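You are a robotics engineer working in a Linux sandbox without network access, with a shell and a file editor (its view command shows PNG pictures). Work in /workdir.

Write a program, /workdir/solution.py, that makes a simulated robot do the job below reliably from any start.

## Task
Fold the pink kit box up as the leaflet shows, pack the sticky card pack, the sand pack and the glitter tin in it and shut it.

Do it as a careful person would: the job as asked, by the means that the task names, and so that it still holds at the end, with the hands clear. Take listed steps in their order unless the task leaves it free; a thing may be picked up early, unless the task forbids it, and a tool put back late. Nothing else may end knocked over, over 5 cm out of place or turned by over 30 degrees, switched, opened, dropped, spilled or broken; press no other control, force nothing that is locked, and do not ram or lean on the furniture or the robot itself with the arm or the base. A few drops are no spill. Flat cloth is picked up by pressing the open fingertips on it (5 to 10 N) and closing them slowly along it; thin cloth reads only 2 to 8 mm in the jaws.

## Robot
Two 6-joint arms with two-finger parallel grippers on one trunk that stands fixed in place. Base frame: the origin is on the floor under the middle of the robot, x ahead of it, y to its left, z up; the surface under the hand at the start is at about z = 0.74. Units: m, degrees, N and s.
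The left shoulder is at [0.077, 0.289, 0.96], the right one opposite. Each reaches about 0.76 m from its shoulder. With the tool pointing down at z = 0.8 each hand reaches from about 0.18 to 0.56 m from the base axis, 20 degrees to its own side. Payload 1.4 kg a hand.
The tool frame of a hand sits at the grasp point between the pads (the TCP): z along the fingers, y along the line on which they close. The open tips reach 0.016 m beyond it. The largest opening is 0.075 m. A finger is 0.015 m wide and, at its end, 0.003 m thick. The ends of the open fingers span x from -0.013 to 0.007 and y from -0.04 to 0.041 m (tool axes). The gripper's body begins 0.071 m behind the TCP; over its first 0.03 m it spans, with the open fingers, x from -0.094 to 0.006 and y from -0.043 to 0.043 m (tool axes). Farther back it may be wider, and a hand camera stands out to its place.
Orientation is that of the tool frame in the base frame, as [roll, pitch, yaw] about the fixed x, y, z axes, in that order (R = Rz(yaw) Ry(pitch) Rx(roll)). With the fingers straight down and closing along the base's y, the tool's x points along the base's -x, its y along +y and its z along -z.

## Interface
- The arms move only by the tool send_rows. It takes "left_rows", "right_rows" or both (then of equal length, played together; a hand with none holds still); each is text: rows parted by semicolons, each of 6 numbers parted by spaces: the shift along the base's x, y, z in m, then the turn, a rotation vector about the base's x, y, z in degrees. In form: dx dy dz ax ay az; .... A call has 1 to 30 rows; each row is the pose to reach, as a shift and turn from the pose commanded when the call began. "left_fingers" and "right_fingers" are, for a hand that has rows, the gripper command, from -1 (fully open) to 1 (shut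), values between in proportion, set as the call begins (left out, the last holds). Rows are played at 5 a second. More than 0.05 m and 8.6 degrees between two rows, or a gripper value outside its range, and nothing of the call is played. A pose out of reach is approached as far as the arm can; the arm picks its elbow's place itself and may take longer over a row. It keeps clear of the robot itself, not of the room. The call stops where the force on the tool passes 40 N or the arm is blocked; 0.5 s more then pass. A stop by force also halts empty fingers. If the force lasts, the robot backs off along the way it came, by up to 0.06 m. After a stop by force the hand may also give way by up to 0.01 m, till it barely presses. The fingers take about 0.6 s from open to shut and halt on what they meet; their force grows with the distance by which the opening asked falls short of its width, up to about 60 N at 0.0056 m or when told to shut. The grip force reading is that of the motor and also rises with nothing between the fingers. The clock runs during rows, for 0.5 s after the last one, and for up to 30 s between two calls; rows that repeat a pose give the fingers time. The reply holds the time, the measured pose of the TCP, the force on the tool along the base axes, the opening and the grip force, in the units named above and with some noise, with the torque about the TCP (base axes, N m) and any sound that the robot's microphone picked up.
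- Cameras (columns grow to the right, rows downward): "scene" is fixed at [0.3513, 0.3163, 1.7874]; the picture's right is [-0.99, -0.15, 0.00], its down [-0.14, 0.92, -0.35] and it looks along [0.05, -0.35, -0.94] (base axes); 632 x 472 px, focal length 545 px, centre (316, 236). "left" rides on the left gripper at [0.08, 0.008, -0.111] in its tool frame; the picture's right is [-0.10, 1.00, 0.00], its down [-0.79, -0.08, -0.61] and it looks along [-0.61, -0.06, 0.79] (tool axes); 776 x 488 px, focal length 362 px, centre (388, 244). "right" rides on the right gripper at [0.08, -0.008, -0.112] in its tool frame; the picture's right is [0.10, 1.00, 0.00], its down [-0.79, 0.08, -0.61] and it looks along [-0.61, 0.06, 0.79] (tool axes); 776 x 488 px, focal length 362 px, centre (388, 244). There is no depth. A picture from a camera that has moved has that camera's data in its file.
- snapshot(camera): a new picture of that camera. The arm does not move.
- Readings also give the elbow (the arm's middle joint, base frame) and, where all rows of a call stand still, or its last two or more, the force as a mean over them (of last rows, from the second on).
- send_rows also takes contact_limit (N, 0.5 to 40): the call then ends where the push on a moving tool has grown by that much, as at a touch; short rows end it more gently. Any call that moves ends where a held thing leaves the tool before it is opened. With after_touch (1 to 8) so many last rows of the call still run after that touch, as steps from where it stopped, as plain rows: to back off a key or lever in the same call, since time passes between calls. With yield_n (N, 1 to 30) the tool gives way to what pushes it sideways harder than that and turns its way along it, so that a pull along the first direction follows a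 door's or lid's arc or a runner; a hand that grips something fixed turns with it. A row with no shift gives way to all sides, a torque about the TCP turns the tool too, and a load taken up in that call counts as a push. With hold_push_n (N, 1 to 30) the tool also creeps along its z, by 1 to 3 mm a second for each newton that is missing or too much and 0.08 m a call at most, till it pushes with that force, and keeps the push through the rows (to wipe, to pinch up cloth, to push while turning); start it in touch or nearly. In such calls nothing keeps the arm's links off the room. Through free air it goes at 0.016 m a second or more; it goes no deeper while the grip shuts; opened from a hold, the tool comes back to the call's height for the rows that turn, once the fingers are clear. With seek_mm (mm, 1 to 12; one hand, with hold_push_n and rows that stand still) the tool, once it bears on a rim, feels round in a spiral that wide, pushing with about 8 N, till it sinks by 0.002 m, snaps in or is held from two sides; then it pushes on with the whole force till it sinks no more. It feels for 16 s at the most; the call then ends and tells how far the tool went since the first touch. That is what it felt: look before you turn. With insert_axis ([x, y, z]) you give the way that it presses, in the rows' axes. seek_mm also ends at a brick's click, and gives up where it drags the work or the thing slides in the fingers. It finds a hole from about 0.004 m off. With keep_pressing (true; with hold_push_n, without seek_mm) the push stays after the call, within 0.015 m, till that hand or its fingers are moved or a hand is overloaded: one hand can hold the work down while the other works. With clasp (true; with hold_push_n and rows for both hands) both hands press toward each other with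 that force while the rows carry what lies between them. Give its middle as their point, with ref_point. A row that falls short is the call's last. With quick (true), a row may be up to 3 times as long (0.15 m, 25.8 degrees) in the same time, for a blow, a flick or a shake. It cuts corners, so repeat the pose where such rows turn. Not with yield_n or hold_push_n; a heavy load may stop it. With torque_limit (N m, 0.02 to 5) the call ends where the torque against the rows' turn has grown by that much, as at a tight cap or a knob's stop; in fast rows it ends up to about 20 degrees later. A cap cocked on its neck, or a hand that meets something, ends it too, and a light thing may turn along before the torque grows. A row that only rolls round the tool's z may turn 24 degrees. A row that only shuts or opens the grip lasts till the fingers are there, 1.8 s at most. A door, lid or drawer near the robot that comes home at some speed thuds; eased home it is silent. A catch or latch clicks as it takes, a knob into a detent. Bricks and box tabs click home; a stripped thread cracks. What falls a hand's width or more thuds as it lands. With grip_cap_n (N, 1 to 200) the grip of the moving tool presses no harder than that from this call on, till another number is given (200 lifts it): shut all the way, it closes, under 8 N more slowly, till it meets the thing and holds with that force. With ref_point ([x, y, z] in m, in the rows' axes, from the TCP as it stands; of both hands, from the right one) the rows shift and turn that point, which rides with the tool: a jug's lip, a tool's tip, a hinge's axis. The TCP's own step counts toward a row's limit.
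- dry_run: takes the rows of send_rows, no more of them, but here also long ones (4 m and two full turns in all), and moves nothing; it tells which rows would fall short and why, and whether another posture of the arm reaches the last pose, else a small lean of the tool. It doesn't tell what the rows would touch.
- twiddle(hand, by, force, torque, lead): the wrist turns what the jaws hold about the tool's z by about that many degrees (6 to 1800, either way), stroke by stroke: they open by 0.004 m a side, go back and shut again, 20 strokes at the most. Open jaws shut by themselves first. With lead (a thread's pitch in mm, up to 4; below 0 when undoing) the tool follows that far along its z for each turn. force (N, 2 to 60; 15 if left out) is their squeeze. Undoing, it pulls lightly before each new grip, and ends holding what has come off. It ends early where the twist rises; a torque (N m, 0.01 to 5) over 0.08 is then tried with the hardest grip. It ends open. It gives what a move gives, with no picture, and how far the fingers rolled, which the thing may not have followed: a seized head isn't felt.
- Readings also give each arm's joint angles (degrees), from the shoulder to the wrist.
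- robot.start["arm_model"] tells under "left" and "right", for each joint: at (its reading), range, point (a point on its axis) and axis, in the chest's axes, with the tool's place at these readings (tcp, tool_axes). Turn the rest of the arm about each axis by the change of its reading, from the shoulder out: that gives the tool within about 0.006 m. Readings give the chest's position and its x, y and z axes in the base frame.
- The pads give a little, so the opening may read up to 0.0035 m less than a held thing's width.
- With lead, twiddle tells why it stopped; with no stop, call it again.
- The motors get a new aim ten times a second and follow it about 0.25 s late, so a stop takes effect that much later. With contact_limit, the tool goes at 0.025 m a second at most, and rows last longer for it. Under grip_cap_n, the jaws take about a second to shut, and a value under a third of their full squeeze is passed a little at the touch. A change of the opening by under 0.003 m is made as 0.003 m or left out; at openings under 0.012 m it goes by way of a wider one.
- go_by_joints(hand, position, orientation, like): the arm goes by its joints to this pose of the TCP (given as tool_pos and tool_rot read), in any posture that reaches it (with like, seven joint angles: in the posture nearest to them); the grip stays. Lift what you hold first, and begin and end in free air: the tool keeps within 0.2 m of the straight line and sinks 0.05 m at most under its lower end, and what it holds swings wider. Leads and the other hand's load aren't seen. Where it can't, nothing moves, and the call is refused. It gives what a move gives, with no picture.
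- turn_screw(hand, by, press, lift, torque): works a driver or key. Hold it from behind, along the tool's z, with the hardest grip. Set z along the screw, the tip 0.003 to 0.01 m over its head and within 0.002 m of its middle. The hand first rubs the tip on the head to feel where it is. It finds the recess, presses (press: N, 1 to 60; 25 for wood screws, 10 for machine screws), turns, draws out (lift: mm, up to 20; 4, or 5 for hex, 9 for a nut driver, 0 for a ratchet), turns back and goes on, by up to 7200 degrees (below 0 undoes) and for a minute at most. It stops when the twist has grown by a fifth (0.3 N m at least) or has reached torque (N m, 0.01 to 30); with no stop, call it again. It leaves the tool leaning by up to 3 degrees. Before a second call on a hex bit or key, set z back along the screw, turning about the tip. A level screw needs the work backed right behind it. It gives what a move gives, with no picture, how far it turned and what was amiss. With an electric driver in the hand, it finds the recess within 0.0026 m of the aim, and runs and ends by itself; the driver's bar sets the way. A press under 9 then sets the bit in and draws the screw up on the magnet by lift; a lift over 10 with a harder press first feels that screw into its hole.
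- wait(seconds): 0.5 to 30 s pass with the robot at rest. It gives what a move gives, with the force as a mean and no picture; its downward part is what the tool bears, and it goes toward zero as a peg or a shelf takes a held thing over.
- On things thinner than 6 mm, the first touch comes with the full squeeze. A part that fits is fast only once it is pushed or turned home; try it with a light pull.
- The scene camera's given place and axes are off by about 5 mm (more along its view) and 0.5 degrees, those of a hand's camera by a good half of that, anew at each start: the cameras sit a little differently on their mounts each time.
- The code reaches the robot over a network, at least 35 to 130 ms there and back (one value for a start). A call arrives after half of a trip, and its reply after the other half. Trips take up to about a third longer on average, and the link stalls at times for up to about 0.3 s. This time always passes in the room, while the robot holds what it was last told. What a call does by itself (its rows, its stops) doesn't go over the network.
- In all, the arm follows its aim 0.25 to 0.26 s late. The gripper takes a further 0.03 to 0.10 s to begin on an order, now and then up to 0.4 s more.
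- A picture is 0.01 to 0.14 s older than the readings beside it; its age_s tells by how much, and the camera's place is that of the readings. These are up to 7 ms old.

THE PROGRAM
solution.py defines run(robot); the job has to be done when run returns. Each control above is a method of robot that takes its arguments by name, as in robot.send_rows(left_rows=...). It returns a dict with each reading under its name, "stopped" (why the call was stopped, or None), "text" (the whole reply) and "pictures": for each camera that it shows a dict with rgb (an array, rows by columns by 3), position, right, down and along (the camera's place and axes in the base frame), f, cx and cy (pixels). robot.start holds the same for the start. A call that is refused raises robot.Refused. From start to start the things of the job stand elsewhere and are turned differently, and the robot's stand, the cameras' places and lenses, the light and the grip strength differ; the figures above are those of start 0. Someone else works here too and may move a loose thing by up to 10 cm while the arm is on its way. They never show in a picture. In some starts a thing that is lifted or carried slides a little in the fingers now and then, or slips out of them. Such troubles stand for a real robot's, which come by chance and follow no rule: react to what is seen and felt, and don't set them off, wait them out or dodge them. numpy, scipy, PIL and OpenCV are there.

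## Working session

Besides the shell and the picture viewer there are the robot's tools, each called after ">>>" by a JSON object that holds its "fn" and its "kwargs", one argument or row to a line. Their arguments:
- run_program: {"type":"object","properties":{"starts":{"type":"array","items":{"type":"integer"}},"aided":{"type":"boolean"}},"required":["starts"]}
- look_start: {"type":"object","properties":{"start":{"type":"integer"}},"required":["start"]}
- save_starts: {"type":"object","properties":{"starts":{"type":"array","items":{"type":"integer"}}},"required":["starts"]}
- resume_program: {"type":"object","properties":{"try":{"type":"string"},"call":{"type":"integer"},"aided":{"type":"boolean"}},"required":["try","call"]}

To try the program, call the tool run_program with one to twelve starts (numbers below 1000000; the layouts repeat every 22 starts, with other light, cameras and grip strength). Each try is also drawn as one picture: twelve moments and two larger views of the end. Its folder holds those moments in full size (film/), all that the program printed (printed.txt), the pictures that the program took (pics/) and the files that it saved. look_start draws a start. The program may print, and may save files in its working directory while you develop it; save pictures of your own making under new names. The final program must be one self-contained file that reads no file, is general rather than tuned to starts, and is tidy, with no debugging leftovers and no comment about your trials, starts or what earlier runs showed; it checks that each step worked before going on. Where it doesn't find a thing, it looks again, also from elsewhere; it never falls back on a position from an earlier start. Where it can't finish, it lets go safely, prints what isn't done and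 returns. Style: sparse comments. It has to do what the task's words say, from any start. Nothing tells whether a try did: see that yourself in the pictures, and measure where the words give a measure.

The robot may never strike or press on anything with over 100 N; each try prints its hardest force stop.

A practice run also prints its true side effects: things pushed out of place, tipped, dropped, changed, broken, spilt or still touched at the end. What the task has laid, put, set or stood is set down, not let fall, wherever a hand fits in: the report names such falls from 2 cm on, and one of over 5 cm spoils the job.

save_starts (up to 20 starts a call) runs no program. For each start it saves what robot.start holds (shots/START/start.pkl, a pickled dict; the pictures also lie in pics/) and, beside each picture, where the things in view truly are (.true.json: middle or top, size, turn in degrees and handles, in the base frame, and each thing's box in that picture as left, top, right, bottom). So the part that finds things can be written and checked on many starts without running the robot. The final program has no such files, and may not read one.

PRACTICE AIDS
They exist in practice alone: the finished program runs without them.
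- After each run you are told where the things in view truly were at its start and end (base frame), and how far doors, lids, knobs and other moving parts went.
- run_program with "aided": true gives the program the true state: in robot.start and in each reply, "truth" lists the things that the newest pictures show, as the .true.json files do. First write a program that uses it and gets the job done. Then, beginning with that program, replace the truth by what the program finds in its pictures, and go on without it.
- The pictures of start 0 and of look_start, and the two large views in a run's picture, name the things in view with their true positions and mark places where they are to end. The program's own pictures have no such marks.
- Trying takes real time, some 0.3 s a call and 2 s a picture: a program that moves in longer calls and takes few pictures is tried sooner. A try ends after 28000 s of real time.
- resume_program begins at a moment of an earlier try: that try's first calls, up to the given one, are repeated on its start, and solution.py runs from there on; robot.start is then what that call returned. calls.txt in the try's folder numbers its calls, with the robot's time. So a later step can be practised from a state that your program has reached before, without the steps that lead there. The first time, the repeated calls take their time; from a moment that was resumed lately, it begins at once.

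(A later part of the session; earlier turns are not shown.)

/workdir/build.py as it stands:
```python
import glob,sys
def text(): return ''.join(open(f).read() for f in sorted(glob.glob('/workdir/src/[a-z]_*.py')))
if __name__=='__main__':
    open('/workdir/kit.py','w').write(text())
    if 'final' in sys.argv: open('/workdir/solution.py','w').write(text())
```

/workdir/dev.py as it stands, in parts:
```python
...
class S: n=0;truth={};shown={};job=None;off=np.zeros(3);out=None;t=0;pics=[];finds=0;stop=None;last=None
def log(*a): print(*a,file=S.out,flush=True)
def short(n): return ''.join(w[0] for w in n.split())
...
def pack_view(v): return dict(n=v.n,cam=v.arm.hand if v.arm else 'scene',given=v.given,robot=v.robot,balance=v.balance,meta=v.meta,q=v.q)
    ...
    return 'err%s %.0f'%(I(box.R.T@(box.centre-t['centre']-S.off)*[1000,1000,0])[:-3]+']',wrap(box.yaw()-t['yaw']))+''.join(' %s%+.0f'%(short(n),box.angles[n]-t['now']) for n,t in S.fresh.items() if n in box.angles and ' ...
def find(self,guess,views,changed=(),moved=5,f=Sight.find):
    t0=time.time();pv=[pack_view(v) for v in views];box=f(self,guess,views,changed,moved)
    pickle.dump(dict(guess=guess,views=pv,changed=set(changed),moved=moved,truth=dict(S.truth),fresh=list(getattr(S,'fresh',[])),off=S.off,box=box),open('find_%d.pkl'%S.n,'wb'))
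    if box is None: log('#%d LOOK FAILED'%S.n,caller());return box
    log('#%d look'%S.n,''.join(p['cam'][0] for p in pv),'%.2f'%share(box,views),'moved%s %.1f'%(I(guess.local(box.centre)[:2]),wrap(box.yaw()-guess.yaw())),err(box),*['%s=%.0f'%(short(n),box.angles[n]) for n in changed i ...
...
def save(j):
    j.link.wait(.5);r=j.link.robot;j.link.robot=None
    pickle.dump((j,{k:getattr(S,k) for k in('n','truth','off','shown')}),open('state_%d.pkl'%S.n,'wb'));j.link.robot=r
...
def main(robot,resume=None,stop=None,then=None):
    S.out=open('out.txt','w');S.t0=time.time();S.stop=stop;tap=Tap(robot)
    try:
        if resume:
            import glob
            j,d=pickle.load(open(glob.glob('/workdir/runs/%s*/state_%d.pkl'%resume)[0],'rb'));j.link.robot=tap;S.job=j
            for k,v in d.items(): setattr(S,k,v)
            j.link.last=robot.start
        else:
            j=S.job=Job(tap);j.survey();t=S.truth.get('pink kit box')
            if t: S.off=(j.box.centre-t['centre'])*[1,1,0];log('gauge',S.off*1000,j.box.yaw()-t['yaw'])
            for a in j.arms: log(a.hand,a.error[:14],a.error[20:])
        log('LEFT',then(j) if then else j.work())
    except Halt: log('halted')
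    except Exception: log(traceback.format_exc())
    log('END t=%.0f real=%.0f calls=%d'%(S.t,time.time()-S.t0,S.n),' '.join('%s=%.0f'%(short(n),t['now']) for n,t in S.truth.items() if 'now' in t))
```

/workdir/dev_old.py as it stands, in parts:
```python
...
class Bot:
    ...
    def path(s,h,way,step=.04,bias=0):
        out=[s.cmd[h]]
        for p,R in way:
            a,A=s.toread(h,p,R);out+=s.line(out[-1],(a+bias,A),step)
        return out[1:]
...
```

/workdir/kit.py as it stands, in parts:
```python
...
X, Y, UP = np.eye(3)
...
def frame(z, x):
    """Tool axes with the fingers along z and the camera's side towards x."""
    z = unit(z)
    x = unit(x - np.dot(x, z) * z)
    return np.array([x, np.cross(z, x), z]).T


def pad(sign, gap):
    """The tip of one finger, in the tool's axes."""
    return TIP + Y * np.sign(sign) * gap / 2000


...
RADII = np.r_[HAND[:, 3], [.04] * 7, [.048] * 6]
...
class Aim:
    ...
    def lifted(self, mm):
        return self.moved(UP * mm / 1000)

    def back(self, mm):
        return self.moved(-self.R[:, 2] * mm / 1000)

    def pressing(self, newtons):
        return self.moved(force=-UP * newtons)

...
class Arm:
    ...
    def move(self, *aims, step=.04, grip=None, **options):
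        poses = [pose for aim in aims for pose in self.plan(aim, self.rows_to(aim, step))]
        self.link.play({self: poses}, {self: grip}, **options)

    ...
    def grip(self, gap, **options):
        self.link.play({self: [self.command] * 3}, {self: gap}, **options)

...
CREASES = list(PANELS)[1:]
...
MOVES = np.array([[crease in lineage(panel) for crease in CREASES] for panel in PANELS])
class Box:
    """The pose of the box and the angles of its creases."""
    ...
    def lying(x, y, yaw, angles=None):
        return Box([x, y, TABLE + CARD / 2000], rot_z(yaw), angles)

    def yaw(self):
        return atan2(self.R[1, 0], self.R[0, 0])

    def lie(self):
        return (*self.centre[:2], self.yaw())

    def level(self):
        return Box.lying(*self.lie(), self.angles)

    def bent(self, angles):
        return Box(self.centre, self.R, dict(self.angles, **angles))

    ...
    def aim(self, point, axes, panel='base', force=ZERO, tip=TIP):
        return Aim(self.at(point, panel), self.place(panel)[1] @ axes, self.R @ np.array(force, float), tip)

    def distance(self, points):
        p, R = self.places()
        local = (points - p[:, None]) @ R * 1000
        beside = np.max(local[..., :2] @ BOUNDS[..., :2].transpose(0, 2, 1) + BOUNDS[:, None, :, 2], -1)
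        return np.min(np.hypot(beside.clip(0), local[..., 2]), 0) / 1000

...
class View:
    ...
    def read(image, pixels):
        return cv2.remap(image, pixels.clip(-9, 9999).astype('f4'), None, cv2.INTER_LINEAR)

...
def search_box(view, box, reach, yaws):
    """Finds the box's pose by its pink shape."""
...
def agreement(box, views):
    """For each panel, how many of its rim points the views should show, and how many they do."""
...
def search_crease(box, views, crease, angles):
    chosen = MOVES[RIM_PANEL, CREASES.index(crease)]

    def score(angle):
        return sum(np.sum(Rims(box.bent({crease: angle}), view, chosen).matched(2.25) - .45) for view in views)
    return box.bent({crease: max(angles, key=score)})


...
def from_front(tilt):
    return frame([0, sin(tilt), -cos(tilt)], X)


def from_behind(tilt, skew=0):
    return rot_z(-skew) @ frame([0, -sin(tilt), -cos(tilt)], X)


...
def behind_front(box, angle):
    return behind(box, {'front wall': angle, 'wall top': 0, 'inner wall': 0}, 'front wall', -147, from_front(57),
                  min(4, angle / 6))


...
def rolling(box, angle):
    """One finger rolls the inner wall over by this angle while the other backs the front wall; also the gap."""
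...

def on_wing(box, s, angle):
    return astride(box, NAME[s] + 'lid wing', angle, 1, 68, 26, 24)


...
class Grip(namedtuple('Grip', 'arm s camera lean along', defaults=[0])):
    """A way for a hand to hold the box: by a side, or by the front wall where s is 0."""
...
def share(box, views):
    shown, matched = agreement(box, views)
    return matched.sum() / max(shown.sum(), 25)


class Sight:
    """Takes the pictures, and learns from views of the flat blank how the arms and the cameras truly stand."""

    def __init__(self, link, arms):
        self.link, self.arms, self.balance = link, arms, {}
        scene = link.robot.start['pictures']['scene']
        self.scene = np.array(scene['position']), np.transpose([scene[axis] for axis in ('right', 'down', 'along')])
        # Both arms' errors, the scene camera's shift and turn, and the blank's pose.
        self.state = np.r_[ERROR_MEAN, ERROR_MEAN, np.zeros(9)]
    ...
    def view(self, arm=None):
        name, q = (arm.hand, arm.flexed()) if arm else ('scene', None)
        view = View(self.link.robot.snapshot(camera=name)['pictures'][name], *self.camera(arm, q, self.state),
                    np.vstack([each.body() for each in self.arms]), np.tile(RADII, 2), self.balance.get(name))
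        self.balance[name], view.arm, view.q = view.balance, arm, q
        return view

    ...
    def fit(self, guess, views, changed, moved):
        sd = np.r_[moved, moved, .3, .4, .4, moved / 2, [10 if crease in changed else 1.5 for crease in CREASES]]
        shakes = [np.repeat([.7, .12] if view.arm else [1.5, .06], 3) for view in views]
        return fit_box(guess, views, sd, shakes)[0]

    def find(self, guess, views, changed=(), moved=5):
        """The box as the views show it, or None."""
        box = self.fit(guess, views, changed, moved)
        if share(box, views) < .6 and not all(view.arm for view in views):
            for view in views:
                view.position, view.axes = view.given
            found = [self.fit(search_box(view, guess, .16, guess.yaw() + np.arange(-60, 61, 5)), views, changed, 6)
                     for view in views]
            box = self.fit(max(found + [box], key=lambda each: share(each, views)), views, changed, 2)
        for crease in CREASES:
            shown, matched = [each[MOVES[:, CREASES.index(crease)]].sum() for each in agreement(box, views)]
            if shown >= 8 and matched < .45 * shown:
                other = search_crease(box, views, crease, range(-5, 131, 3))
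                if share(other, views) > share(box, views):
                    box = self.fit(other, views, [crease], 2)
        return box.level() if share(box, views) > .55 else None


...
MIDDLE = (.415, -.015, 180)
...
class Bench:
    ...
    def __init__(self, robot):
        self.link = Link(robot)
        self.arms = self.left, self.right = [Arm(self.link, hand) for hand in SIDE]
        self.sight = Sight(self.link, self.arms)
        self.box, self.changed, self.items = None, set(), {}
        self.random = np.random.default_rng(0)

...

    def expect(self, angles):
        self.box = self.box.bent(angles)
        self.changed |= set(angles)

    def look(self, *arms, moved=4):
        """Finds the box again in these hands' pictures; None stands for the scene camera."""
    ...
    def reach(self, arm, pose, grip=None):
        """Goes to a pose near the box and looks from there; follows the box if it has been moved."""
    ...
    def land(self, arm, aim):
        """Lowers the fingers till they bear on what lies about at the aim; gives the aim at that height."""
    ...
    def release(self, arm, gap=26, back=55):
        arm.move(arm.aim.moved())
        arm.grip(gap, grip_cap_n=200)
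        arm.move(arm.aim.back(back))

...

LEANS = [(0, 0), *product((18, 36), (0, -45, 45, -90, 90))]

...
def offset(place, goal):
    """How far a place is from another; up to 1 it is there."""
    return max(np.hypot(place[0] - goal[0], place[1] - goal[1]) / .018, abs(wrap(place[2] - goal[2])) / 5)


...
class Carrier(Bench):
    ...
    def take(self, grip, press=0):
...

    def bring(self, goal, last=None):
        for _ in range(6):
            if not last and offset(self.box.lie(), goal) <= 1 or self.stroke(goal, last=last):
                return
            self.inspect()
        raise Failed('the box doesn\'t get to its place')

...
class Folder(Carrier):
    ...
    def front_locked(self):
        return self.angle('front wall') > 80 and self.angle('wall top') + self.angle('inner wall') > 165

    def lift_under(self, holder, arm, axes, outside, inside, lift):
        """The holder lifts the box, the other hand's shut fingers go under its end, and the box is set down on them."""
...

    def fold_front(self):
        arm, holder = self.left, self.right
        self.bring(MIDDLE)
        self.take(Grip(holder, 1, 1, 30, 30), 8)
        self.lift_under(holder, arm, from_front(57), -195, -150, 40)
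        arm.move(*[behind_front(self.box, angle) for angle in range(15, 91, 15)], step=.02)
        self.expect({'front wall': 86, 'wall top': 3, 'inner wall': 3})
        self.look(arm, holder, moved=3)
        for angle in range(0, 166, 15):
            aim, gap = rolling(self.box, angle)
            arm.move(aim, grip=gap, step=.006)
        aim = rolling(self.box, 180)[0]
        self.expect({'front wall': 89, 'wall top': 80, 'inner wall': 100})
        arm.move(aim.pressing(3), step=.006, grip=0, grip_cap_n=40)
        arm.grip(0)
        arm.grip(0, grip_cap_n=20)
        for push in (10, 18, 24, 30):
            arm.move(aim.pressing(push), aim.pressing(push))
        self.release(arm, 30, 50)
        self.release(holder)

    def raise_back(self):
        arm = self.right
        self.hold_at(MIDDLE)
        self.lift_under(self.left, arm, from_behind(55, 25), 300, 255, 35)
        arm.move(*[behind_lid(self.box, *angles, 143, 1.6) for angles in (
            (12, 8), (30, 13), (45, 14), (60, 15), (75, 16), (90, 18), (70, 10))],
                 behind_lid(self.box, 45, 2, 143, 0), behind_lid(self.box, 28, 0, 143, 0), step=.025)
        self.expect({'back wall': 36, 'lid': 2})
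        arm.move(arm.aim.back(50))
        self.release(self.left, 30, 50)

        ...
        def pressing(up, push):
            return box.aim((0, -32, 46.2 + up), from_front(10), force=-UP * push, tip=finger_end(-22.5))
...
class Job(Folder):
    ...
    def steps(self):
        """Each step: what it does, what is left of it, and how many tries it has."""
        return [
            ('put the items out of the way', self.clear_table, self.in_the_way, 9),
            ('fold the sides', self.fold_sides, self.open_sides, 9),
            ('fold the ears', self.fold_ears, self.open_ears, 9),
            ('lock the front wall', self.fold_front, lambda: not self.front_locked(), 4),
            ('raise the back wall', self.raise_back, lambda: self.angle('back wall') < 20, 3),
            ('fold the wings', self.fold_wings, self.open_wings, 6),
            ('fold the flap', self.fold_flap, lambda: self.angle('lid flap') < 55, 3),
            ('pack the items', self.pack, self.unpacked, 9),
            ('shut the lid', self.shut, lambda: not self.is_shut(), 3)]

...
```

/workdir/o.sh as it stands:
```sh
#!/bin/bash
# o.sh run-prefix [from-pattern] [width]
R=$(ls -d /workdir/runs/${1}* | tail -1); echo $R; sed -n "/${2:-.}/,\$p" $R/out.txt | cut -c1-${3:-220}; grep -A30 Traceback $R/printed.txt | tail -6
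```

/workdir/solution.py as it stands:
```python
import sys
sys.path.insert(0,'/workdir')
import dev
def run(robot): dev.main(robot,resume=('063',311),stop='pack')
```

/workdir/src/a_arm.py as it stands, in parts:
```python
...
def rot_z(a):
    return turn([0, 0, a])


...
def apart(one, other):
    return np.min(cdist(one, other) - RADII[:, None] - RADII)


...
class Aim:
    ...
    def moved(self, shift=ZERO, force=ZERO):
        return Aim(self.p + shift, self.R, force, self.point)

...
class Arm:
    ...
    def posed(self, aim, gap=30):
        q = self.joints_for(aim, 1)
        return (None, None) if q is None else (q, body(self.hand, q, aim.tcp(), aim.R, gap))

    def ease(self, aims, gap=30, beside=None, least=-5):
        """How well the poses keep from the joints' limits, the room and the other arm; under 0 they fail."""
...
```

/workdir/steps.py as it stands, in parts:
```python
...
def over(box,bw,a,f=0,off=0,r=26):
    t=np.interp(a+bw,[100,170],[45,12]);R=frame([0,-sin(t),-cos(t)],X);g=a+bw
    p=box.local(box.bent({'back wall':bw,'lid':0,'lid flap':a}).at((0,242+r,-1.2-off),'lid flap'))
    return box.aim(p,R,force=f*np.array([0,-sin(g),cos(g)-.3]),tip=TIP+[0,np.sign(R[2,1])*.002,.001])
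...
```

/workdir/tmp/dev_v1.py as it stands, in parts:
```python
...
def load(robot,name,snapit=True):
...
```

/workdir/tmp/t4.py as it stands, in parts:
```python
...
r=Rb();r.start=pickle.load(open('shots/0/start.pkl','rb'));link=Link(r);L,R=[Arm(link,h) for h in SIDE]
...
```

```bash
cd /workdir && grep -l "roll_in" runs/*/solution.py; for r in 038 040 041; do echo == $r; sed -n '4,30p' runs/${r}*/solution.py | cut -c1-260; grep -n "iw=" runs/${r}*/out.txt | tail -22 | cut -c1-170; done; grep -n "click\|Bricks" runs/0[345]*/printed.txt | head
```

```text
runs/036_start1/solution.py
runs/037_start1/solution.py
== 038
def run(robot):
    b,L,R=begin(robot,158);box=truebox(b)
    def T(): print([l for l in b.last['text'].split('\n') if not l.startswith(('left','right','chest','time'))],[k for k in b.last if not k.startswith(('left','right','chest','time'))])
    for phi in (165,180):
        a,g=rolling(box,phi,1);L.move(a,grip=g if phi<180 else 0,step=.006,grip_cap_n=40 if phi==180 else 200);st(b,box,L,phi);T()
    L.move(L.aim.moved(),grip=30,grip_cap_n=200);L.move(lifted(L.aim,60));st(b,box,L,'up')
    Rr=frame(-UP,X)
    for x in (0,):
        P=lambda z,f=0:box.aim((x,-64.5,z),Rr,force=-UP*f)
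        L.move(P(60),grip=0);L.settle();L.move(P(46),step=.004);st(b,box,L,'touch')
        for f in (5,10,15,20,25): L.move(P(46,f),P(46,f));st(b,box,L,f);T()
        L.move(P(46),P(90));st(b,box,L,'off')
    print(truth(b)['inner wall'],truth(b)['wall top'],truth(b)['pink kit box'])
    R.move(R.aim.moved());release(b,box,R)
    L.move(box.aim((0,-20,110),frame([0,.0,-1],Y)));snap(b,'left')
1:#159 165 e[1 1 2] F[ 0  2 -5] g16.6 box [ 0 -1  0] 0 0 fw=90 iw=75 lbe=92 lfe=91 ls=89 rbe=94 rfe=91 rs=89 wt=87
3:#160 180 e[1 4 4] F[ 0  2 -3] g13.6 box [ 0 -1  0] 0 0 fw=90 iw=94 lbe=92 lfe=91 ls=88 rbe=94 rfe=92 rs=88 wt=74
5:#162 up e[-5  2  0] F[ 2  0 -2] g30.6 box [ 0 -1  0] 0 0 fw=52 iw=46 lbe=92 lfe=88 ls=85 rbe=94 rfe=86 rs=88 wt=50
6:#166 touch e[1 3 2] F[ 0  0 -3] g0.0 box [ 0 -1  0] 0 0 fw=51 iw=58 lbe=92 lfe=89 ls=87 rbe=94 rfe=86 rs=88 wt=61
7:#167 5 e[1 6 2] F[ 0 -2 -7] g0.0 box [ 0 -1  0] 0 0 fw=54 iw=58 lbe=92 lfe=93 ls=88 rbe=94 rfe=90 rs=88 wt=61
9:#168 10 e[1 7 1] F[  0  -1 -10] g0.0 box [ 0 -1  0] 0 0 fw=56 iw=58 lbe=92 lfe=95 ls=88 rbe=94 rfe=93 rs=88 wt=61
11:#169 15 e[1 8 1] F[  1  -1 -21] g0.0 box [ 0 -1  0] 0 0 fw=58 iw=59 lbe=92 lfe=97 ls=88 rbe=94 rfe=94 rs=88 wt=60
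13:#170 20 e[ 1 10  0] F[ -1  -2 -18] g0.0 box [ 0 -1  0] 0 0 fw=60 iw=61 lbe=92 lfe=100 ls=89 rbe=94 rfe=97 rs=89 wt=58
15:#171 25 e[ 3  9 -2] F[ -2  -2 -17] g0.0 box [ 0 -1  0] 0 0 fw=62 iw=61 lbe=92 lfe=101 ls=89 rbe=94 rfe=98 rs=89 wt=58
17:#172 off e[-1  5 -1] F[ 0 -1  6] g0.0 box [ 0 -1  0] 0 0 fw=52 iw=46 lbe=92 lfe=88 ls=85 rbe=94 rfe=86 rs=88 wt=50
19:#175 released e[-8 -2  2] F[ 1 -2 -5] g25.1 box [ 1 -3  1] 0 0 fw=51 iw=46 lbe=92 lfe=88 ls=85 rbe=94 rfe=84 rs=85 wt=50
== 040
def run(robot):
    b,L,R=begin(robot,147);box=truebox(b)
    for phi in np.arange(0,166,15):
        a,g=rolling(box,phi,1);L.move(a,grip=g,step=.006)
    st(b,box,L,'165')
    a,g=rolling(box,180,1);L.move(a.moved(force=-UP*3),step=.006,grip=0,grip_cap_n=40);L.grip(0);st(b,box,L,'pinch %s'%b.last['left_gripper_force'])
    L.grip(0,grip_cap_n=20);st(b,box,L,'less %s'%b.last['left_gripper_force'])
    for f in (10,18,24,30):
        L.move(a.moved(force=-UP*f),a.moved(force=-UP*f));st(b,box,L,f)
    L.move(a.moved(force=-UP*3));L.grip(30,grip_cap_n=200);st(b,box,L,'opened');L.move(lifted(L.aim,50));st(b,box,L,'up')
    Rr=frame(-UP,X);P=lambda z,f=0:box.aim((0,-64.5,z),Rr,force=-UP*f)
    L.move(P(60),grip=0);L.settle();L.move(P(46),step=.004);st(b,box,L,'touch')
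    for f in (5,10,15,20,25): L.move(P(46,f),P(46,f));st(b,box,L,f)
    L.move(P(46),P(90));st(b,box,L,'off')
1:#159 165 e[1 2 3] F[ 0  1 -7] g16.3 box [0 1 1] 0 0 fw=90 iw=77 lbe=92 lfe=90 ls=89 rbe=94 rfe=91 rs=89 wt=85
2:#161 pinch 33.4 e[-1  1  3] F[ 0  0 -7] g8.7 box [0 1 0] 0 0 fw=90 iw=107 lbe=92 lfe=90 ls=88 rbe=94 rfe=90 rs=88 wt=73
3:#162 less 18.2 e[-1  0  3] F[ 0  0 -4] g9.0 box [0 1 0] 0 0 fw=90 iw=107 lbe=92 lfe=90 ls=88 rbe=94 rfe=90 rs=88 wt=73
4:#163 10 e[-1 -1  3] F[  1   1 -13] g9.0 box [0 1 0] 0 0 fw=90 iw=107 lbe=92 lfe=90 ls=88 rbe=94 rfe=90 rs=88 wt=73
5:#164 18 e[ 0 -1  3] F[  1   1 -22] g9.0 box [0 1 0] 0 0 fw=90 iw=107 lbe=92 lfe=90 ls=88 rbe=94 rfe=90 rs=88 wt=74
6:#165 24 e[ 1 -1  1] F[  0   0 -25] g9.2 box [0 1 0] 0 0 fw=90 iw=103 lbe=92 lfe=90 ls=89 rbe=94 rfe=90 rs=88 wt=77
7:#166 30 e[ 1 -1 -5] F[ -2   0 -15] g9.2 box [0 1 0] 0 0 fw=90 iw=100 lbe=92 lfe=90 ls=89 rbe=94 rfe=90 rs=88 wt=80
8:#168 opened e[-3 -2 -3] F[0 0 2] g30.1 box [0 0 1] 0 1 fw=90 iw=99 lbe=92 lfe=90 ls=89 rbe=94 rfe=90 rs=88 wt=80
9:#169 up e[-4 -2 -2] F[0 1 7] g30.1 box [0 0 1] 0 1 fw=90 iw=99 lbe=92 lfe=90 ls=89 rbe=94 rfe=90 rs=88 wt=80
10:#173 touch e[1 0 2] F[ 0  1 -3] g0.0 box [0 0 1] 0 1 fw=90 iw=99 lbe=92 lfe=90 ls=89 rbe=94 rfe=90 rs=88 wt=80
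11:#174 5 e[1 0 0] F[-1  0  0] g0.0 box [0 0 0] 0 0 fw=90 iw=99 lbe=92 lfe=90 ls=89 rbe=94 rfe=90 rs=88 wt=80
12:#175 10 e[1 0 1] F[  0   0 -14] g0.0 box [0 0 0] 0 0 fw=90 iw=99 lbe=92 lfe=90 ls=89 rbe=94 rfe=90 rs=88 wt=80
13:#176 15 e[2 0 0] F[ -1   0 -13] g0.0 box [0 0 0] 0 0 fw=90 iw=99 lbe=92 lfe=90 ls=89 rbe=94 rfe=90 rs=88 wt=80
14:#177 20 e[2 0 0] F[ -1   0 -20] g0.0 box [0 0 0] 0 0 fw=90 iw=99 lbe=92 lfe=90 ls=89 rbe=94 rfe=90 rs=88 wt=80
15:#178 25 e[ 3 -1  0] F[  0   0 -25] g0.0 box [0 0 0] 0 0 fw=90 iw=99 lbe=92 lfe=90 ls=89 rbe=94 rfe=90 rs=88 wt=80
16:#179 off e[-2  3 -2] F[ 0 -1  3] g0.0 box [0 0 1] 0 1 fw=89 iw=99 lbe=92 lfe=90 ls=89 rbe=94 rfe=90 rs=88 wt=80
== 041
def run(robot):
    b,L,R=begin(robot,179);box=truebox(b)
    take(b,box,L,on_front(box),go=False);letgo(b,box,R);R.move(lifted(R.aim,40).moved(np.array([0,-.08,0])))
    prebend(b,box,L);release(b,box,L,30);home(L);snap(b,'scene');box=truebox(b)
    pose=lambda bx:on_side(bx,-1,89,y=30,lean=-30)
    take(b,box,R,pose(box),go=False);box=carry(b,box,R,Box.lying(.575,-.06,120,box.angles),pose);release(b,box,R);home(R);snap(b,'scene');box=truebox(b);print(box.centre,box.yaw())
    flapfold(b,box,R,'left lid wing',135,-12,28);home(R);snap(b,'scene');box=truebox(b)
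    flapfold(b,box,R,'right lid wing',135,12,-12);home(R);snap(b,'scene');box=truebox(b);st(b,box,R)
1:#184 taken e[-1 -1 -2] F[0 0 1] g8.5 box [0 0 2] 0 1 fw=90 iw=100 lbe=92 lfe=90 ls=89 rbe=94 rfe=90 rs=89 wt=80
2:#187 released e[-6 -1  1] F[ 2 -1  0] g25.1 box [-1 -1  2] 0 1 fw=90 iw=100 lbe=92 lfe=90 ls=89 rbe=94 rfe=90 rs=89 wt=80
```

```bash
cd /workdir && sed -n '4,30p' runs/037*/solution.py | cut -c1-260; tail -12 runs/037*/out.txt | cut -c1-170; tail -12 runs/036*/out.txt | cut -c1-170; cat tmp/t4.py | head -30
```

```text
def run(robot):
    b,L,R=begin(robot,147);box=truebox(b)
    roll_in(b,box,L)
    print(b.last['text'].split('chest axes')[1])
    L.move(L.aim.moved(),grip=30,grip_cap_n=200);st(b,box,L,'opened');L.move(lifted(L.aim,70));st(b,box,L,'up')
#153 75 44 2 e[ 0  0 -3] F[ 0  1 -7] g45.5 box [0 0 0] 0 0 fw=91 iw=13 lbe=92 lfe=98 ls=84 rbe=94 rfe=97 rs=88 wt=61
#154 90 41 2 e[ 0 -2 -3] F[ 0  0 -7] g40.7 box [0 0 0] 0 0 fw=91 iw=13 lbe=92 lfe=98 ls=87 rbe=94 rfe=92 rs=88 wt=76
#155 105 37 1 e[ 0  0 -2] F[ 0  0 -6] g37.0 box [0 0 1] 0 0 fw=91 iw=17 lbe=92 lfe=97 ls=89 rbe=94 rfe=92 rs=88 wt=84
#156 120 32 1 e[ 1  1 -1] F[ 0  1 -4] g32.2 box [0 0 1] 0 1 fw=91 iw=27 lbe=92 lfe=94 ls=89 rbe=94 rfe=92 rs=89 wt=90
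#157 135 27 2 e[ 0  1 -2] F[ 0  0 -2] g27.6 box [0 1 1] 0 1 fw=90 iw=45 lbe=92 lfe=93 ls=89 rbe=94 rfe=92 rs=89 wt=91
#158 150 22 2 e[0 0 0] F[ 0  1 -4] g22.1 box [0 1 1] 0 1 fw=89 iw=59 lbe=92 lfe=91 ls=89 rbe=94 rfe=90 rs=89 wt=92
STOP stopped in row 1 (left hand): the held thing left the tool; the commanded pose is now the measured one []
#159 165 16 0 e[0 0 0] F[0 0 0] g15.9 box [0 1 1] -1 0 fw=90 iw=104 lbe=92 lfe=90 ls=88 rbe=94 rfe=90 rs=88 wt=75
#160 180 9 38 e[-2  2  2] F[ 1  2 -4] g8.7 box [0 1 1] 0 0 fw=90 iw=104 lbe=92 lfe=90 ls=88 rbe=94 rfe=90 rs=88 wt=76
: [[1.0, 0.0, 0.0001], [0.0, 1.0, 0.0], [-0.0001, 0.0, 1.0]]
#161 opened e[1 0 0] F[-1  0  2] g29.9 box [0 1 1] 0 0 fw=90 iw=103 lbe=92 lfe=90 ls=88 rbe=94 rfe=90 rs=88 wt=76
#162 up e[-5  3 -1] F[ 1 -1  1] g29.9 box [0 1 1] 0 0 fw=90 iw=103 lbe=92 lfe=90 ls=88 rbe=94 rfe=90 rs=88 wt=76
right_tool_rot: [-176.2, 32.6, -86.8]
right_contact_force: [-1.6, -2.1, 13.0]
right_moment: [-0.11, 0.02, -0.14]
right_finger_gap: 0.0021
right_gripper_force: 58.3
right_joint angles: [36.8, 24.7, 0.0, 125.0, 7.5, 65.7, -50.4]
right_elbow: [0.164, -0.2222, 1.2]
left joints allow a turn about the tool's z of: [160.0, -80.0]
chest position: [-0.0003, -0.0, 0.9599]
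chest axes: [[1.0, 0.0, 0.0003], [0.0, 1.0, 0.0001], [-0.0003, -0.0001, 1.0]]
#159 opened e[ 0 -5  5] F[ 0  2 -1] g30.6 box [-1  0  0] 0 0 fw=74 iw=4 lbe=92 lfe=88 ls=84 rbe=94 rfe=88 rs=88 wt=5
#160 up e[-5 -2  0] F[ 2  1 -2] g30.4 box [-1  0  2] 0 1 fw=78 iw=4 lbe=92 lfe=88 ls=84 rbe=94 rfe=89 rs=89 wt=4
import sys;sys.path.insert(0,'/workdir')
from kit import *
import pickle,json,time
np.set_printoptions(precision=1,suppress=True,linewidth=200)
class Rb:pass
r=Rb();r.start=pickle.load(open('shots/0/start.pkl','rb'));link=Link(r);L,R=[Arm(link,h) for h in SIDE]
base={n:90 for n in CREASES if 'side' in n or 'ear' in n or n in('front wall','wall top','inner wall')}
def ext(b): O=np.vstack(b.outlines());return O[:,0].min(),O[:,0].max(),O[:,1].min(),O[:,1].max()
if __name__=='__main__':
  for s,old in ((-1,(.52,.045,131)),(1,(.54,.07,162))):
    def score(x,y,yaw):
        b=Box.lying(x,y,yaw,dict(base,**{'back wall':35,'lid':2}));e=L.ease([on_front(b),on_front(b).lifted(8)],10)
        if e<0: return e,e,0
        P=[on_wing(b,s,a) for a in (20,50,90,125,160)]+[on_wing(b,s,20).back(45),on_wing(b,s,86).back(45)]
        f=R.ease(P,30,L.posed(on_front(b))[1]);return min(e,f),e,f
    print(s,'old',np.array(score(*old)),np.array(ext(Box.lying(*old,dict(base,**{'back wall':35}))))*100)
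    for far in (.58,.60,.62):
        res=[]
        for x,y,yaw in product(np.arange(.42,.56,.02),np.arange(-.04,.22,.03),range(100,200,8)):
            b=Box.lying(x,y,yaw,dict(base,**{'back wall':35,'lid':2}))
            if far-.02<ext(b)[1]<=far: res.append((*score(x,y,yaw),x*100,y*100,yaw))
        res.sort(reverse=True);print(far,*[np.array(v) for v in res[:3]])
def why(arm,aim,gap=30):
    q,p=arm.posed(aim,gap)
    if q is None: return 'reach'
    z=(p[:,2]-RADII)[FINGERS:]-TABLE
    return '%s room %.0f table %.0f(%d)'%(q.round().astype(int),room(p)*1000,z.min()*1000,z.argmin())
```

```bash
cd /workdir && cat > tmp/t6.py <<'E'
import sys;sys.path.insert(0,'/workdir/tmp')
from t4 import *
b=Box.lying(*MIDDLE,dict(base,**{'back wall':0}))
res=[]
for lx in (0,15,30):
    a=rolling(b,180)[0].moved(b.R[:,0]*lx/1000);lb=L.posed(a,9)[1]
    for x,tilt,skew,roll in product((-55,-45,-35,40,55),(35,45,55),(-40,-20,0,20,40),(-30,0,30)):
        axes=from_behind(tilt,skew)@rot_z(roll)
        P=[b.aim((x,-65.5,46.5+u),axes) for u in (0,25)]
        e=R.ease(P,0)
        if e>3:
            pts=R.posed(P[0],0)[1]
            res.append((round(1000*min(apart(lb,R.posed(p,0)[1]) for p in P)),round(e),round(1000*np.min((b.distance(pts)-RADII)[12:])),lx,x,tilt,skew,roll))
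for lx in (0,15,30):
  for tilt in (35,45,55):
    print(sorted([r for r in res if r[3]==lx and r[5]==tilt],reverse=True)[:4])
E
python3 tmp/t6.py
```

```text
[(6, 4, 4, 0, 55, 35, 20, 30), (-5, 15, 4, 0, 55, 35, 0, 30), (-7, 5, 4, 0, 40, 35, 20, 30), (-8, 6, 4, 0, 40, 35, 20, 0)]
[(17, 5, 4, 0, 55, 45, 20, 30), (10, 5, 3, 0, 55, 45, 20, 0), (5, 18, 4, 0, 55, 45, 0, 30), (5, 8, 4, 0, 40, 45, 20, 30)]
[(27, 12, -11, 0, 55, 55, 20, 30), (20, 15, -5, 0, 40, 55, 20, 30), (18, 8, 2, 0, 55, 55, 20, 0), (12, 24, 3, 0, 55, 55, 0, 30)]
[(-7, 4, 4, 15, 55, 35, 20, 30), (-12, 15, 4, 15, 55, 35, 0, 30), (-17, 6, 4, 15, 40, 35, 20, 0), (-17, 5, 4, 15, 40, 35, 20, 30)]
[(5, 5, 4, 15, 55, 45, 20, 30), (-1, 5, 3, 15, 55, 45, 20, 0), (-3, 18, 4, 15, 55, 45, 0, 30), (-5, 8, 4, 15, 40, 45, 20, 30)]
[(20, 12, -11, 15, 55, 55, 20, 30), (7, 15, -5, 15, 40, 55, 20, 30), (6, 8, 2, 15, 55, 55, 20, 0), (5, 24, 3, 15, 55, 55, 0, 30)]
[(-14, 41, 4, 30, -55, 35, 0, 30), (-17, 4, 4, 30, 55, 35, 20, 30), (-18, 33, 4, 30, -55, 35, 0, 0), (-19, 15, 4, 30, 55, 35, 0, 30)]
[(-5, 5, 4, 30, 55, 45, 20, 30), (-10, 18, 4, 30, 55, 45, 0, 30), (-10, 5, 3, 30, 55, 45, 20, 0), (-12, 46, 4, 30, -55, 45, 0, 30)]
[(7, 12, -11, 30, 55, 55, 20, 30), (-3, 24, 3, 30, 55, 55, 0, 30), (-3, 8, 2, 30, 55, 55, 20, 0), (-6, 33, -1, 30, -55, 55, 0, 30)]
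```

```bash
cd /workdir && python3 - <<'E'
p='src/g_fold.py';s=open(p).read()
a=s.index('    def fold_front(self)');b=s.index('    def raise_back(')
s=s[:a]+'''    def raise_front(self):
        arm, holder = self.left, self.right
        self.bring(MIDDLE)
        self.take(Grip(holder, 1, 1, 30, 30), 8)
        self.lift_under(holder, arm, from_front(57), -195, -150, 40)
        arm.move(*[behind_front(self.box, angle) for angle in range(15, 91, 15)], step=.02)
        self.expect({'front wall': 86, 'wall top': 3, 'inner wall': 3})
        self.look(arm, holder, moved=3)

    def fold_front(self):
        arm, holder = self.left, self.right
        self.raise_front()
        for angle in range(0, 166, 15):
            aim, gap = rolling(self.box, angle)
            arm.move(aim, grip=gap, step=.006)
        aim = rolling(self.box, 180)[0]
        self.expect({'front wall': 89, 'wall top': 80, 'inner wall': 100})
        arm.move(aim.pressing(3), step=.006, grip=0, grip_cap_n=40)
        arm.grip(0)
        arm.grip(0, grip_cap_n=20)
        for push in (10, 18, 24, 30):
            arm.move(aim.pressing(push), aim.pressing(push))
        self.release(arm, 30, 50)
        self.release(holder)

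'''+s[b:]
open(p,'w').write(s)
E
python3 build.py; cat >> dev.py <<'E'
def front(tag=''):
    t=S.truth;a=S.job.left
    log('   ',tag,*['%s=%.1f'%(short(n),t[n]['now']) for n in('front wall','wall top','inner wall','left front ear','right front ear')],'grip %.0f'%S.job.link.last['left_gripper_force'])
E
cat > solution.py <<'E'
import sys
sys.path.insert(0,'/workdir')
import dev
from kit import *
def f(j):
    arm=j.left;j.raise_front()
    for angle in range(0,136,15):
        aim,gap=rolling(j.box,angle);arm.move(aim,grip=gap,step=.006)
    dev.save(j);dev.log('saved',dev.S.n);dev.front()
    for angle in (145,155,165):
        aim,gap=rolling(j.box,angle);arm.move(aim,grip=gap,step=.006);dev.front(angle)
    aim=rolling(j.box,180)[0]
    for gap in (14,11,8):
        arm.move(rolling(j.box,180)[0].pressing(6),grip=gap,step=.006);arm.grip(gap);dev.front(gap)
    for push in (10,18,24):
        arm.move(aim.pressing(push),aim.pressing(push));dev.front(push)
    j.sight.view(j.right)
    arm.move(aim.pressing(6));arm.grip(16);dev.front('open')
def run(robot): dev.main(robot,resume=('064',312),then=f)
E
```

```text
(no output)
```

>>> {"fn": "resume_program", "kwargs": {
  "try": "064_start2",
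  "call": 312,
  "aided": true
}}

```text
start 2: the program ran to its end; ended at 525 s after 47 calls; force stops 0; side effects: kit box right side is still touched; picture: runs/065_start2/film.png
truly, at the start (base frame, m): pink kit box middle [0.457, 0.055, 0.741], turned -57.0 degrees; sticky card pack middle [0.555, -0.267, 0.748], turned -3.0 degrees; pink kit box inside top [0.458, 0.056, 0.743], turned -57.0 degrees; sand pack middle [0.287, 0.194, 0.749], turned 179.0 degrees; glitter tin middle [0.408, 0.306, 0.749], turned -127.0 degrees; pink kit box inner wall middle [0.336, -0.022, 0.741], turned to 0.0 degrees (shut 90.0, open 0.0); pink kit box wall top middle [0.358, -0.008, 0.741], turned to -0.0 degrees (shut 90.0, open 0.0); pink kit box right front ear middle [0.431, -0.079, 0.741], turned to -0.0 degrees (shut 90.0, open 0.0); pink kit box front wall middle [0.38, 0.006, 0.741], turned to -0.0 degrees (shut 90.0, open 0.0); pink kit box left front ear middle [0.324, 0.088, 0.741], turned to -0.0 degrees (shut 90.0, open 0.0); pink kit box left side middle [0.403, 0.139, 0.741], turned to -0.0 degrees (shut 90.0, open 0.0); pink kit box right side middle [0.511, -0.028, 0.741], turned to -0.0 degrees (shut 90.0, open 0.0); pink kit box left back ear middle [0.48, 0.188, 0.741], turned to 0.0 degrees (shut 90.0, open 0.0); pink kit box back wall middle [0.534, 0.105, 0.741], turned to -0.0 degrees (shut 90.0, open 0.0); pink kit box right back ear middle [0.587, 0.021, 0.741], turned to 0.0 degrees (shut 90.0, open 0.0); pink kit box left lid wing middle [0.561, 0.228, 0.741], turned to 0.0 degrees (shut 90.0, open 0.0)
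truly, at the end (base frame, m): pink kit box middle [0.43, -0.014, 0.742], turned 178.0 degrees; sticky card pack middle [0.451, -0.465, 0.748], turned -2.0 degrees; pink kit box inside top [0.43, -0.016, 0.743], turned 178.0 degrees; sand pack middle [0.308, 0.388, 0.749], turned 179.0 degrees; pink kit box front wall middle [0.433, 0.055, 0.765], turned to 89.4 degrees (shut 90.0, open 0.0); pink kit box inner wall middle [0.433, 0.048, 0.766], turned to 97.9 degrees (shut 90.0, open 0.0); pink kit box wall top middle [0.433, 0.052, 0.788], turned to 81.1 degrees (shut 90.0, open 0.0); pink kit box right side middle [0.353, -0.011, 0.764], turned to 88.8 degrees (shut 90.0, open 0.0); pink kit box right back ear middle [0.376, -0.078, 0.765], turned to 89.3 degrees (shut 90.0, open 0.0); pink kit box left front ear middle [0.481, 0.05, 0.765], turned to 89.6 degrees (shut 90.0, open 0.0); pink kit box left side middle [0.507, -0.017, 0.765], turned to 88.7 degrees (shut 90.0, open 0.0); pink kit box back wall middle [0.427, -0.106, 0.742], turned to 0.1 degrees (shut 90.0, open 0.0); pink kit box left back ear middle [0.479, -0.082, 0.765], turned to 89.8 degrees (shut 90.0, open 0.0); pink kit box lid middle [0.423, -0.192, 0.742], turned to 0.1 degrees (shut 90.0, open 0.0); pink kit box left lid wing middle [0.512, -0.199, 0.742], turned to 0.1 degrees (shut 90.0, open 0.0); pink kit box lid flap middle [0.42, -0.274, 0.742], turned to 0.0 degrees (shut 90.0, open 0.0)
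truly, parts that move: pink kit box inner wall turns from 90 (shut) to 0 (open) degrees: 0 at the start, 0 to 99.2 on the way, 97.9 at the end; pink kit box wall top turns from 90 (shut) to 0 (open) degrees: -0 at the start, -0 to 96.7 on the way, 81.1 at the end; pink kit box right front ear turns from 90 (shut) to 0 (open) degrees: -0 at the start, -0 to 99.2 on the way, 89.6 at the end; pink kit box front wall turns from 90 (shut) to 0 (open) degrees: -0 at the start, -0 to 90.9 on the way, 89.4 at the end; pink kit box left front ear turns from 90 (shut) to 0 (open) degrees: -0 at the start, -0 to 97.6 on the way, 89.6 at the end; pink kit box left side turns from 90 (shut) to 0 (open) degrees: -0 at the start, -0 to 90.2 on the way, 88.7 at the end; pink kit box right side turns from 90 (shut) to 0 (open) degrees: -0 at the start, -0 to 89.8 on the way, 88.8 at the end; pink kit box left back ear turns from 90 (shut) to 0 (open) degrees: 0 at the start, 0 to 89.9 on the way, 89.8 at the end
```

```bash
cd /workdir && ./o.sh 065 fold_front 150 | tail -60; ./o.sh 065 . 150 | tail -50; ls runs/065*/pics
```

```text
/workdir/runs/065_start2
#319 grip:368>pinch R e[-2 -1 1] F[0 0 -2] g2.0
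#320 take:1418>raise_front R e[-3 -1 -1] F[1 2 -2] g2.0 rs=87
#322 look l 0.97 moved[1 0] -0.9 err[3 1] -0  
#323 lift_under:1589>raise_front R e[-3 -3 1] F[0 2 1] g2.0 BOX=[432 -10 766 179 12] rs=75
#324 lift_under:1590>raise_front L e[3 0 1] F[-2 1 0] g0.0 BOX=[429 -13 764 179 13]
#327 lift_under:1592>raise_front L e[3 0 0] F[-1 -1 1] g0.0 BOX=[429 -17 763 178 13]
#328 lift_under:1593>raise_front R e[3 2 -1] F[0 1 -5] g2.0 BOX=[429 -16 742 178 0] iw=3 wt=4 fw=7 rs=88
#329 raise_front:1600 L e[1 2 2] F[0 3 -2] g0.0 iw=6 wt=7 rfe=89 fw=82 lfe=88
#331 look lr 0.91 moved[1 4] -0.4 err[1 0] 0 iw+5 lfe-6 rfe-9  
#332  L e[0 6 3] F[1 2 1] g0.0 fw=88
#333  L e[3 4 3] F[-1 5 -2] g11.0 wt=10 fw=91 lfe=91
#334  L e[4 4 4] F[-1 5 -5] g23.2 iw=13 wt=17
#335  L e[4 0 4] F[-2 9 -9] g33.9 wt=22 rfe=97 lfe=94
#336  L e[1 0 -1] F[0 4 -8] g45.5 wt=45 ls=83
#337  L e[0 0 -2] F[0 2 -8] g45.2 wt=64 rfe=90 lfe=97
#338  L e[1 -1 -3] F[0 1 -9] g41.5 wt=81 ls=88
#339  L e[2 0 -1] F[0 1 -8] g36.8 wt=90 ls=90
#340  L e[2 2 1] F[0 2 -9] g32.2 iw=22 wt=95 lfe=93 STOP stopped in row 2 (left hand): the held thing left the tool; the commanded pose is now the mea
#341  L e[2 1 -1] F[0 1 -8] g32.2
#342  L e[1 0 -4] F[0 0 -3] g28.7 iw=44 lfe=90
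#343  iw=46
saved 343
     fw=90.0 wt=96.5 iw=45.8 lfe=89.6 rfe=89.6 grip 3
#344  L e[2 0 -3] F[0 0 1] g22.6 iw=54
    145 fw=90.0 wt=96.7 iw=54.2 lfe=89.6 rfe=89.6 grip 2
#345  L e[1 0 -1] F[0 2 -6] g19.7 iw=61
    155 fw=89.9 wt=96.3 iw=60.7 lfe=89.6 rfe=89.6 grip 5
#346  L e[2 2 2] F[0 1 -4] g17.7 iw=71 wt=90
    165 fw=88.9 wt=90.3 iw=70.7 lfe=89.5 rfe=89.5 grip 14
#347  L e[1 3 2] F[0 0 -7] g16.2 iw=78 wt=86 fw=89
#348 grip:368 L e[1 3 2] F[0 0 -7] g16.2
    14 fw=88.6 wt=85.3 iw=78.6 lfe=89.5 rfe=89.5 grip 23
#349  L e[1 -1 0] F[0 1 -4] g11.9 iw=98 wt=81 STOP stopped in row 1 (left hand): the held thing left the tool; the commanded pose is now the measured 
#350  L e[0 0 -1] F[0 0 -3] g11.6
#351 grip:368 L e[0 0 -1] F[0 0 -2] g11.6
    11 fw=89.5 wt=80.6 iw=98.4 lfe=89.6 rfe=89.6 grip 0
#352  L e[-1 -1 -2] F[0 -1 2] g9.3
#353 grip:368 L e[-1 -1 -2] F[0 -1 2] g9.3
    8 fw=89.6 wt=81.3 iw=99.2 lfe=89.6 rfe=89.6 grip 8
#354  L e[-1 -1 -3] F[0 0 2] g9.3
    10 fw=89.6 wt=81.3 iw=99.2 lfe=89.6 rfe=89.6 grip 7
#355  L e[0 -2 -4] F[0 0 -5] g9.3
    18 fw=89.6 wt=81.3 iw=99.2 lfe=89.6 rfe=89.6 grip 9
#356  L e[-1 -2 -9] F[0 -1 -9] g9.6
    24 fw=89.6 wt=81.3 iw=99.2 lfe=89.6 rfe=89.6 grip 8
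#358  L e[-3 -3 -7] F[1 0 7] g9.3
#359 grip:368 L e[-3 -3 -6] F[1 0 6] g16.2
    open fw=89.4 wt=81.1 iw=97.9 lfe=89.6 rfe=89.6 grip 0
LEFT None
END t=524 real=106 calls=359 iw=98 wt=81 rfe=90 fw=89 lfe=90 rs=89 ls=89 rbe=89 bw=0 lbe=90 l=-0 llw=0 lf=0 rlw=1
360_right.json
360_right.png
368_left.json
368_left.png
376_left.json
376_left.png
377_right.json
377_right.png
405_right.json
405_right.png
```

```bash
cd /workdir && python3 - <<'E'
p='src/g_fold.py';s=open(p).read()
a=s.index('    def raise_front(self)');b=s.index('    def raise_back(')
s=s[:a]+'''    def raise_front(self):
        """Stands the front wall up, with the left hand behind it; gives how far the inner wall is rolled over."""
        arm, holder = self.left, self.right
        raised, rolled = self.angle('front wall'), self.angle('wall top') + self.angle('inner wall')
        if rolled > 60:
            self.reach(arm, lambda: backing_front(self.box, 35).back(45), 62)
            arm.move(backing_front(self.box, 35), backing_front(self.box, 0).moved(force=self.box.R[:, 1] * 5), step=.012)
            self.expect({'front wall': 86})
            return 105
        if raised < 25:
            self.lift_under(holder, arm, from_front(57), -195, -150, 40)
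        else:
            self.reach(arm, lambda: behind_front(self.box, raised - 15).back(40), 0)
        arm.move(*[behind_front(self.box, angle) for angle in range(15, 91, 15) if angle > raised - 25], step=.02)
        self.expect({'front wall': 86, 'wall top': 6, 'inner wall': 6})
        self.look(arm, holder, moved=3)
        return 0

    def fold_front(self):
        self.bring(MIDDLE)
        self.take(Grip(self.right, 1, 1, 30, 30), 8)
        self.roll_in(self.raise_front())

    def roll_in(self, start):
        """The fingers slide down as they close, so that the tabs drop into their slots."""
        arm = self.left
        self.expect(*FRONT_WALLS)
        for angle in range(start, 166, 15):
            aim, gap = rolling(self.box, angle)
            arm.move(aim, grip=gap, step=.006)
        for gap, push in ((14, 6), (11, 9), (8, 12), (16, 12)):
            arm.move(*[rolling(self.box, 180)[0].pressing(push)] * 3, grip=gap, step=.006)
        self.release(arm, 30, 50)
        self.release(self.right)

    def press_tabs(self):
        arm = self.left

        def on_top():
            return self.box.aim((0, -65.5, 47), frame(-UP, X))
        self.bring(MIDDLE, slack=3)
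        self.reach(arm, lambda: on_top().lifted(35), 0)
        landed = self.land(arm, on_top())
        for push in (12, 19, 25, 30, 34):
            if not self.tabs_home():
                arm.move(*[landed.pressing(push)] * 3)
        arm.move(landed, landed.lifted(40))

    def tabs_home(self):
        return self.link.sounds.count('click') >= 2

'''+s[b:]
s=s.replace('''    def bring(self, goal, last=None):
        for _ in range(6):
            if not last and offset(self.box.lie(), goal) <= 1 or''','''    def bring(self, goal, last=None, slack=1):
        for _ in range(6):
            if not last and offset(self.box.lie(), goal) <= slack or''')
s=s.replace('''LEANS = [''','''# How the front wall may stand after a try: locked, sprung back from that, or only raised.
FRONT_WALLS = [dict(zip(('front wall', 'wall top', 'inner wall'), angles))
               for angles in ((89, 80, 99), (52, 52, 60), (52, 50, 44), (52, 40, 10), (58, 4, 4))]
LEANS = [''')
open(p,'w').write(s)
p='src/d_poses.py';s=open(p).read()
s=s.replace('''def on_wing(''','''def backing_front(box, off):
    """The lower finger of the open hand behind the front wall, and the upper one over the inner wall."""
    return box.aim((0, -70.2 - off, 25 - off / 5), from_front(45), tip=pad(-from_front(45)[2, 1], 62))


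def on_wing(''')
open(p,'w').write(s)
p='src/f_bench.py';s=open(p).read()
s=s.replace('''    def expect(self, angles):
        self.box = self.box.bent(angles)
        self.changed |= set(angles)
''','''    def expect(self, angles, *otherwise):
        """Notes how creases should stand now, and how else they may."""
        self.otherwise += [*otherwise, {crease: self.box.angles[crease] for crease in angles}]
        self.box = self.box.bent(angles)
''')
s=s.replace("self.box, self.changed, self.items = None, set(), {}","self.box, self.otherwise, self.items = None, [], {}").replace("self.changed","self.otherwise")
open(p,'w').write(s)
p='src/e_sight.py';s=open(p).read()
a=s.index('    def find(self')
s=s[:a]+'''    def find(self, guess, views, otherwise=(), moved=5):
        """The box as the views show it, or None; its creases stand as in the guess, or in one of the other ways."""
        changed = set().union(*otherwise)
        box = self.fit(guess, views, changed, moved)
        if share(box, views) < .6 and not all(view.arm for view in views):
            for view in views:
                view.position, view.axes = view.given
            found = [self.fit(search_box(view, guess, .16, guess.yaw() + np.arange(-60, 61, 5)), views, changed, 6)
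                     for view in views]
            box = self.fit(max(found + [box], key=lambda each: share(each, views)), views, changed, 2)
        for angles in otherwise:
            if doubtful(box, views, angles, .8):
                box = max(box, self.fit(box.bent(angles), views, angles, 2), key=lambda each: merit(each, views))
        for crease in CREASES:
            if doubtful(box, views, [crease], .45):
                other = self.fit(search_crease(box, views, crease, range(-15, 131, 3)), views, [crease], 2)
                box = max(box, other, key=lambda each: merit(each, views))
        return box.level() if share(box, views) > .55 else None
'''
s=s.replace('''class Sight:''','''def merit(box, views):
    shown, matched = agreement(box, views)
    return np.sum(matched - .6 * shown)


def doubtful(box, views, creases, least):
    """Whether the views bear out less than this part of what hangs on the creases."""
    panels = MOVES[:, [CREASES.index(crease) for crease in creases]].any(1)
    shown, matched = [each[panels].sum() for each in agreement(box, views)]
    return shown >= 8 and matched < least * shown


class Sight:''')
open(p,'w').write(s)
p='src/h_pack.py';s=open(p).read()
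s=s.replace("""            ('lock the front wall', self.fold_front, lambda: not self.front_locked(), 4),
""","""            ('roll the front wall in', self.fold_front, lambda: not self.front_locked(), 4),
            ('press its tabs home', self.press_tabs, lambda: not self.tabs_home(), 2),
""")
open(p,'w').write(s)
p='dev.py';s=open(p).read()
s=s.replace("def find(self,guess,views,changed=(),moved=5,f=Sight.find):\n    t0=time.time();pv=[pack_view(v) for v in views];box=f(self,guess,views,changed,moved)","def find(self,guess,views,otherwise=(),moved=5,f=Sight.find):\n    t0=time.time();pv=[pack_view(v) for v in views];box=f(self,guess,views,otherwise,moved);changed=set().union(*otherwise)").replace("changed=set(changed),","otherwise=list(otherwise),")
s=s.replace("j.link.last=robot.start","j.link.last=robot.start;j.__dict__.setdefault('otherwise',[])")
open(p,'w').write(s)
E
python3 build.py; python3 - <<'E'
import pickle,glob
import sys;sys.path.insert(0,'/workdir')
from kit import *
d=pickle.load(open('/workdir/runs/064_start2/find_365.pkl','rb'));print([(v['n'],v['cam'],list(v['meta'])) for v in d['views']])
E
ls runs/064_start2/pics | head -40; cat runs/064_start2/calls.txt | sed -n 360,366p
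```

```text
[(363, 'scene', ['position', 'right', 'down', 'along', 'f', 'cx', 'cy', 'age_s']), (364, 'left', ['position', 'right', 'down', 'along', 'f', 'cx', 'cy', 'age_s']), (365, 'right', ['position', 'right', 'down', 'along', 'f', 'cx', 'cy', 'age_s'])]
359_right.json
359_right.png
367_left.json
367_left.png
376_left.json
376_left.png
377_right.json
377_right.png
410_scene.json
410_scene.png
411_left.json
411_left.png
412_right.json
412_right.png
415_left.json
415_left.png
423_scene.json
423_scene.png
424_left.json
424_left.png
425_right.json
425_right.png
428_left.json
428_left.png
435_scene.json
435_scene.png
436_left.json
436_left.png
437_right.json
437_right.png
440_left.json
440_left.png
448_scene.json
448_scene.png
449_left.json
449_left.png
450_right.json
450_right.png
360 527.8 s send_rows
361 531.9 s send_rows
362 534.0 s send_rows
363 534.0 s snapshot
364 534.1 s snapshot
365 534.2 s snapshot
366 536.1 s wait
```

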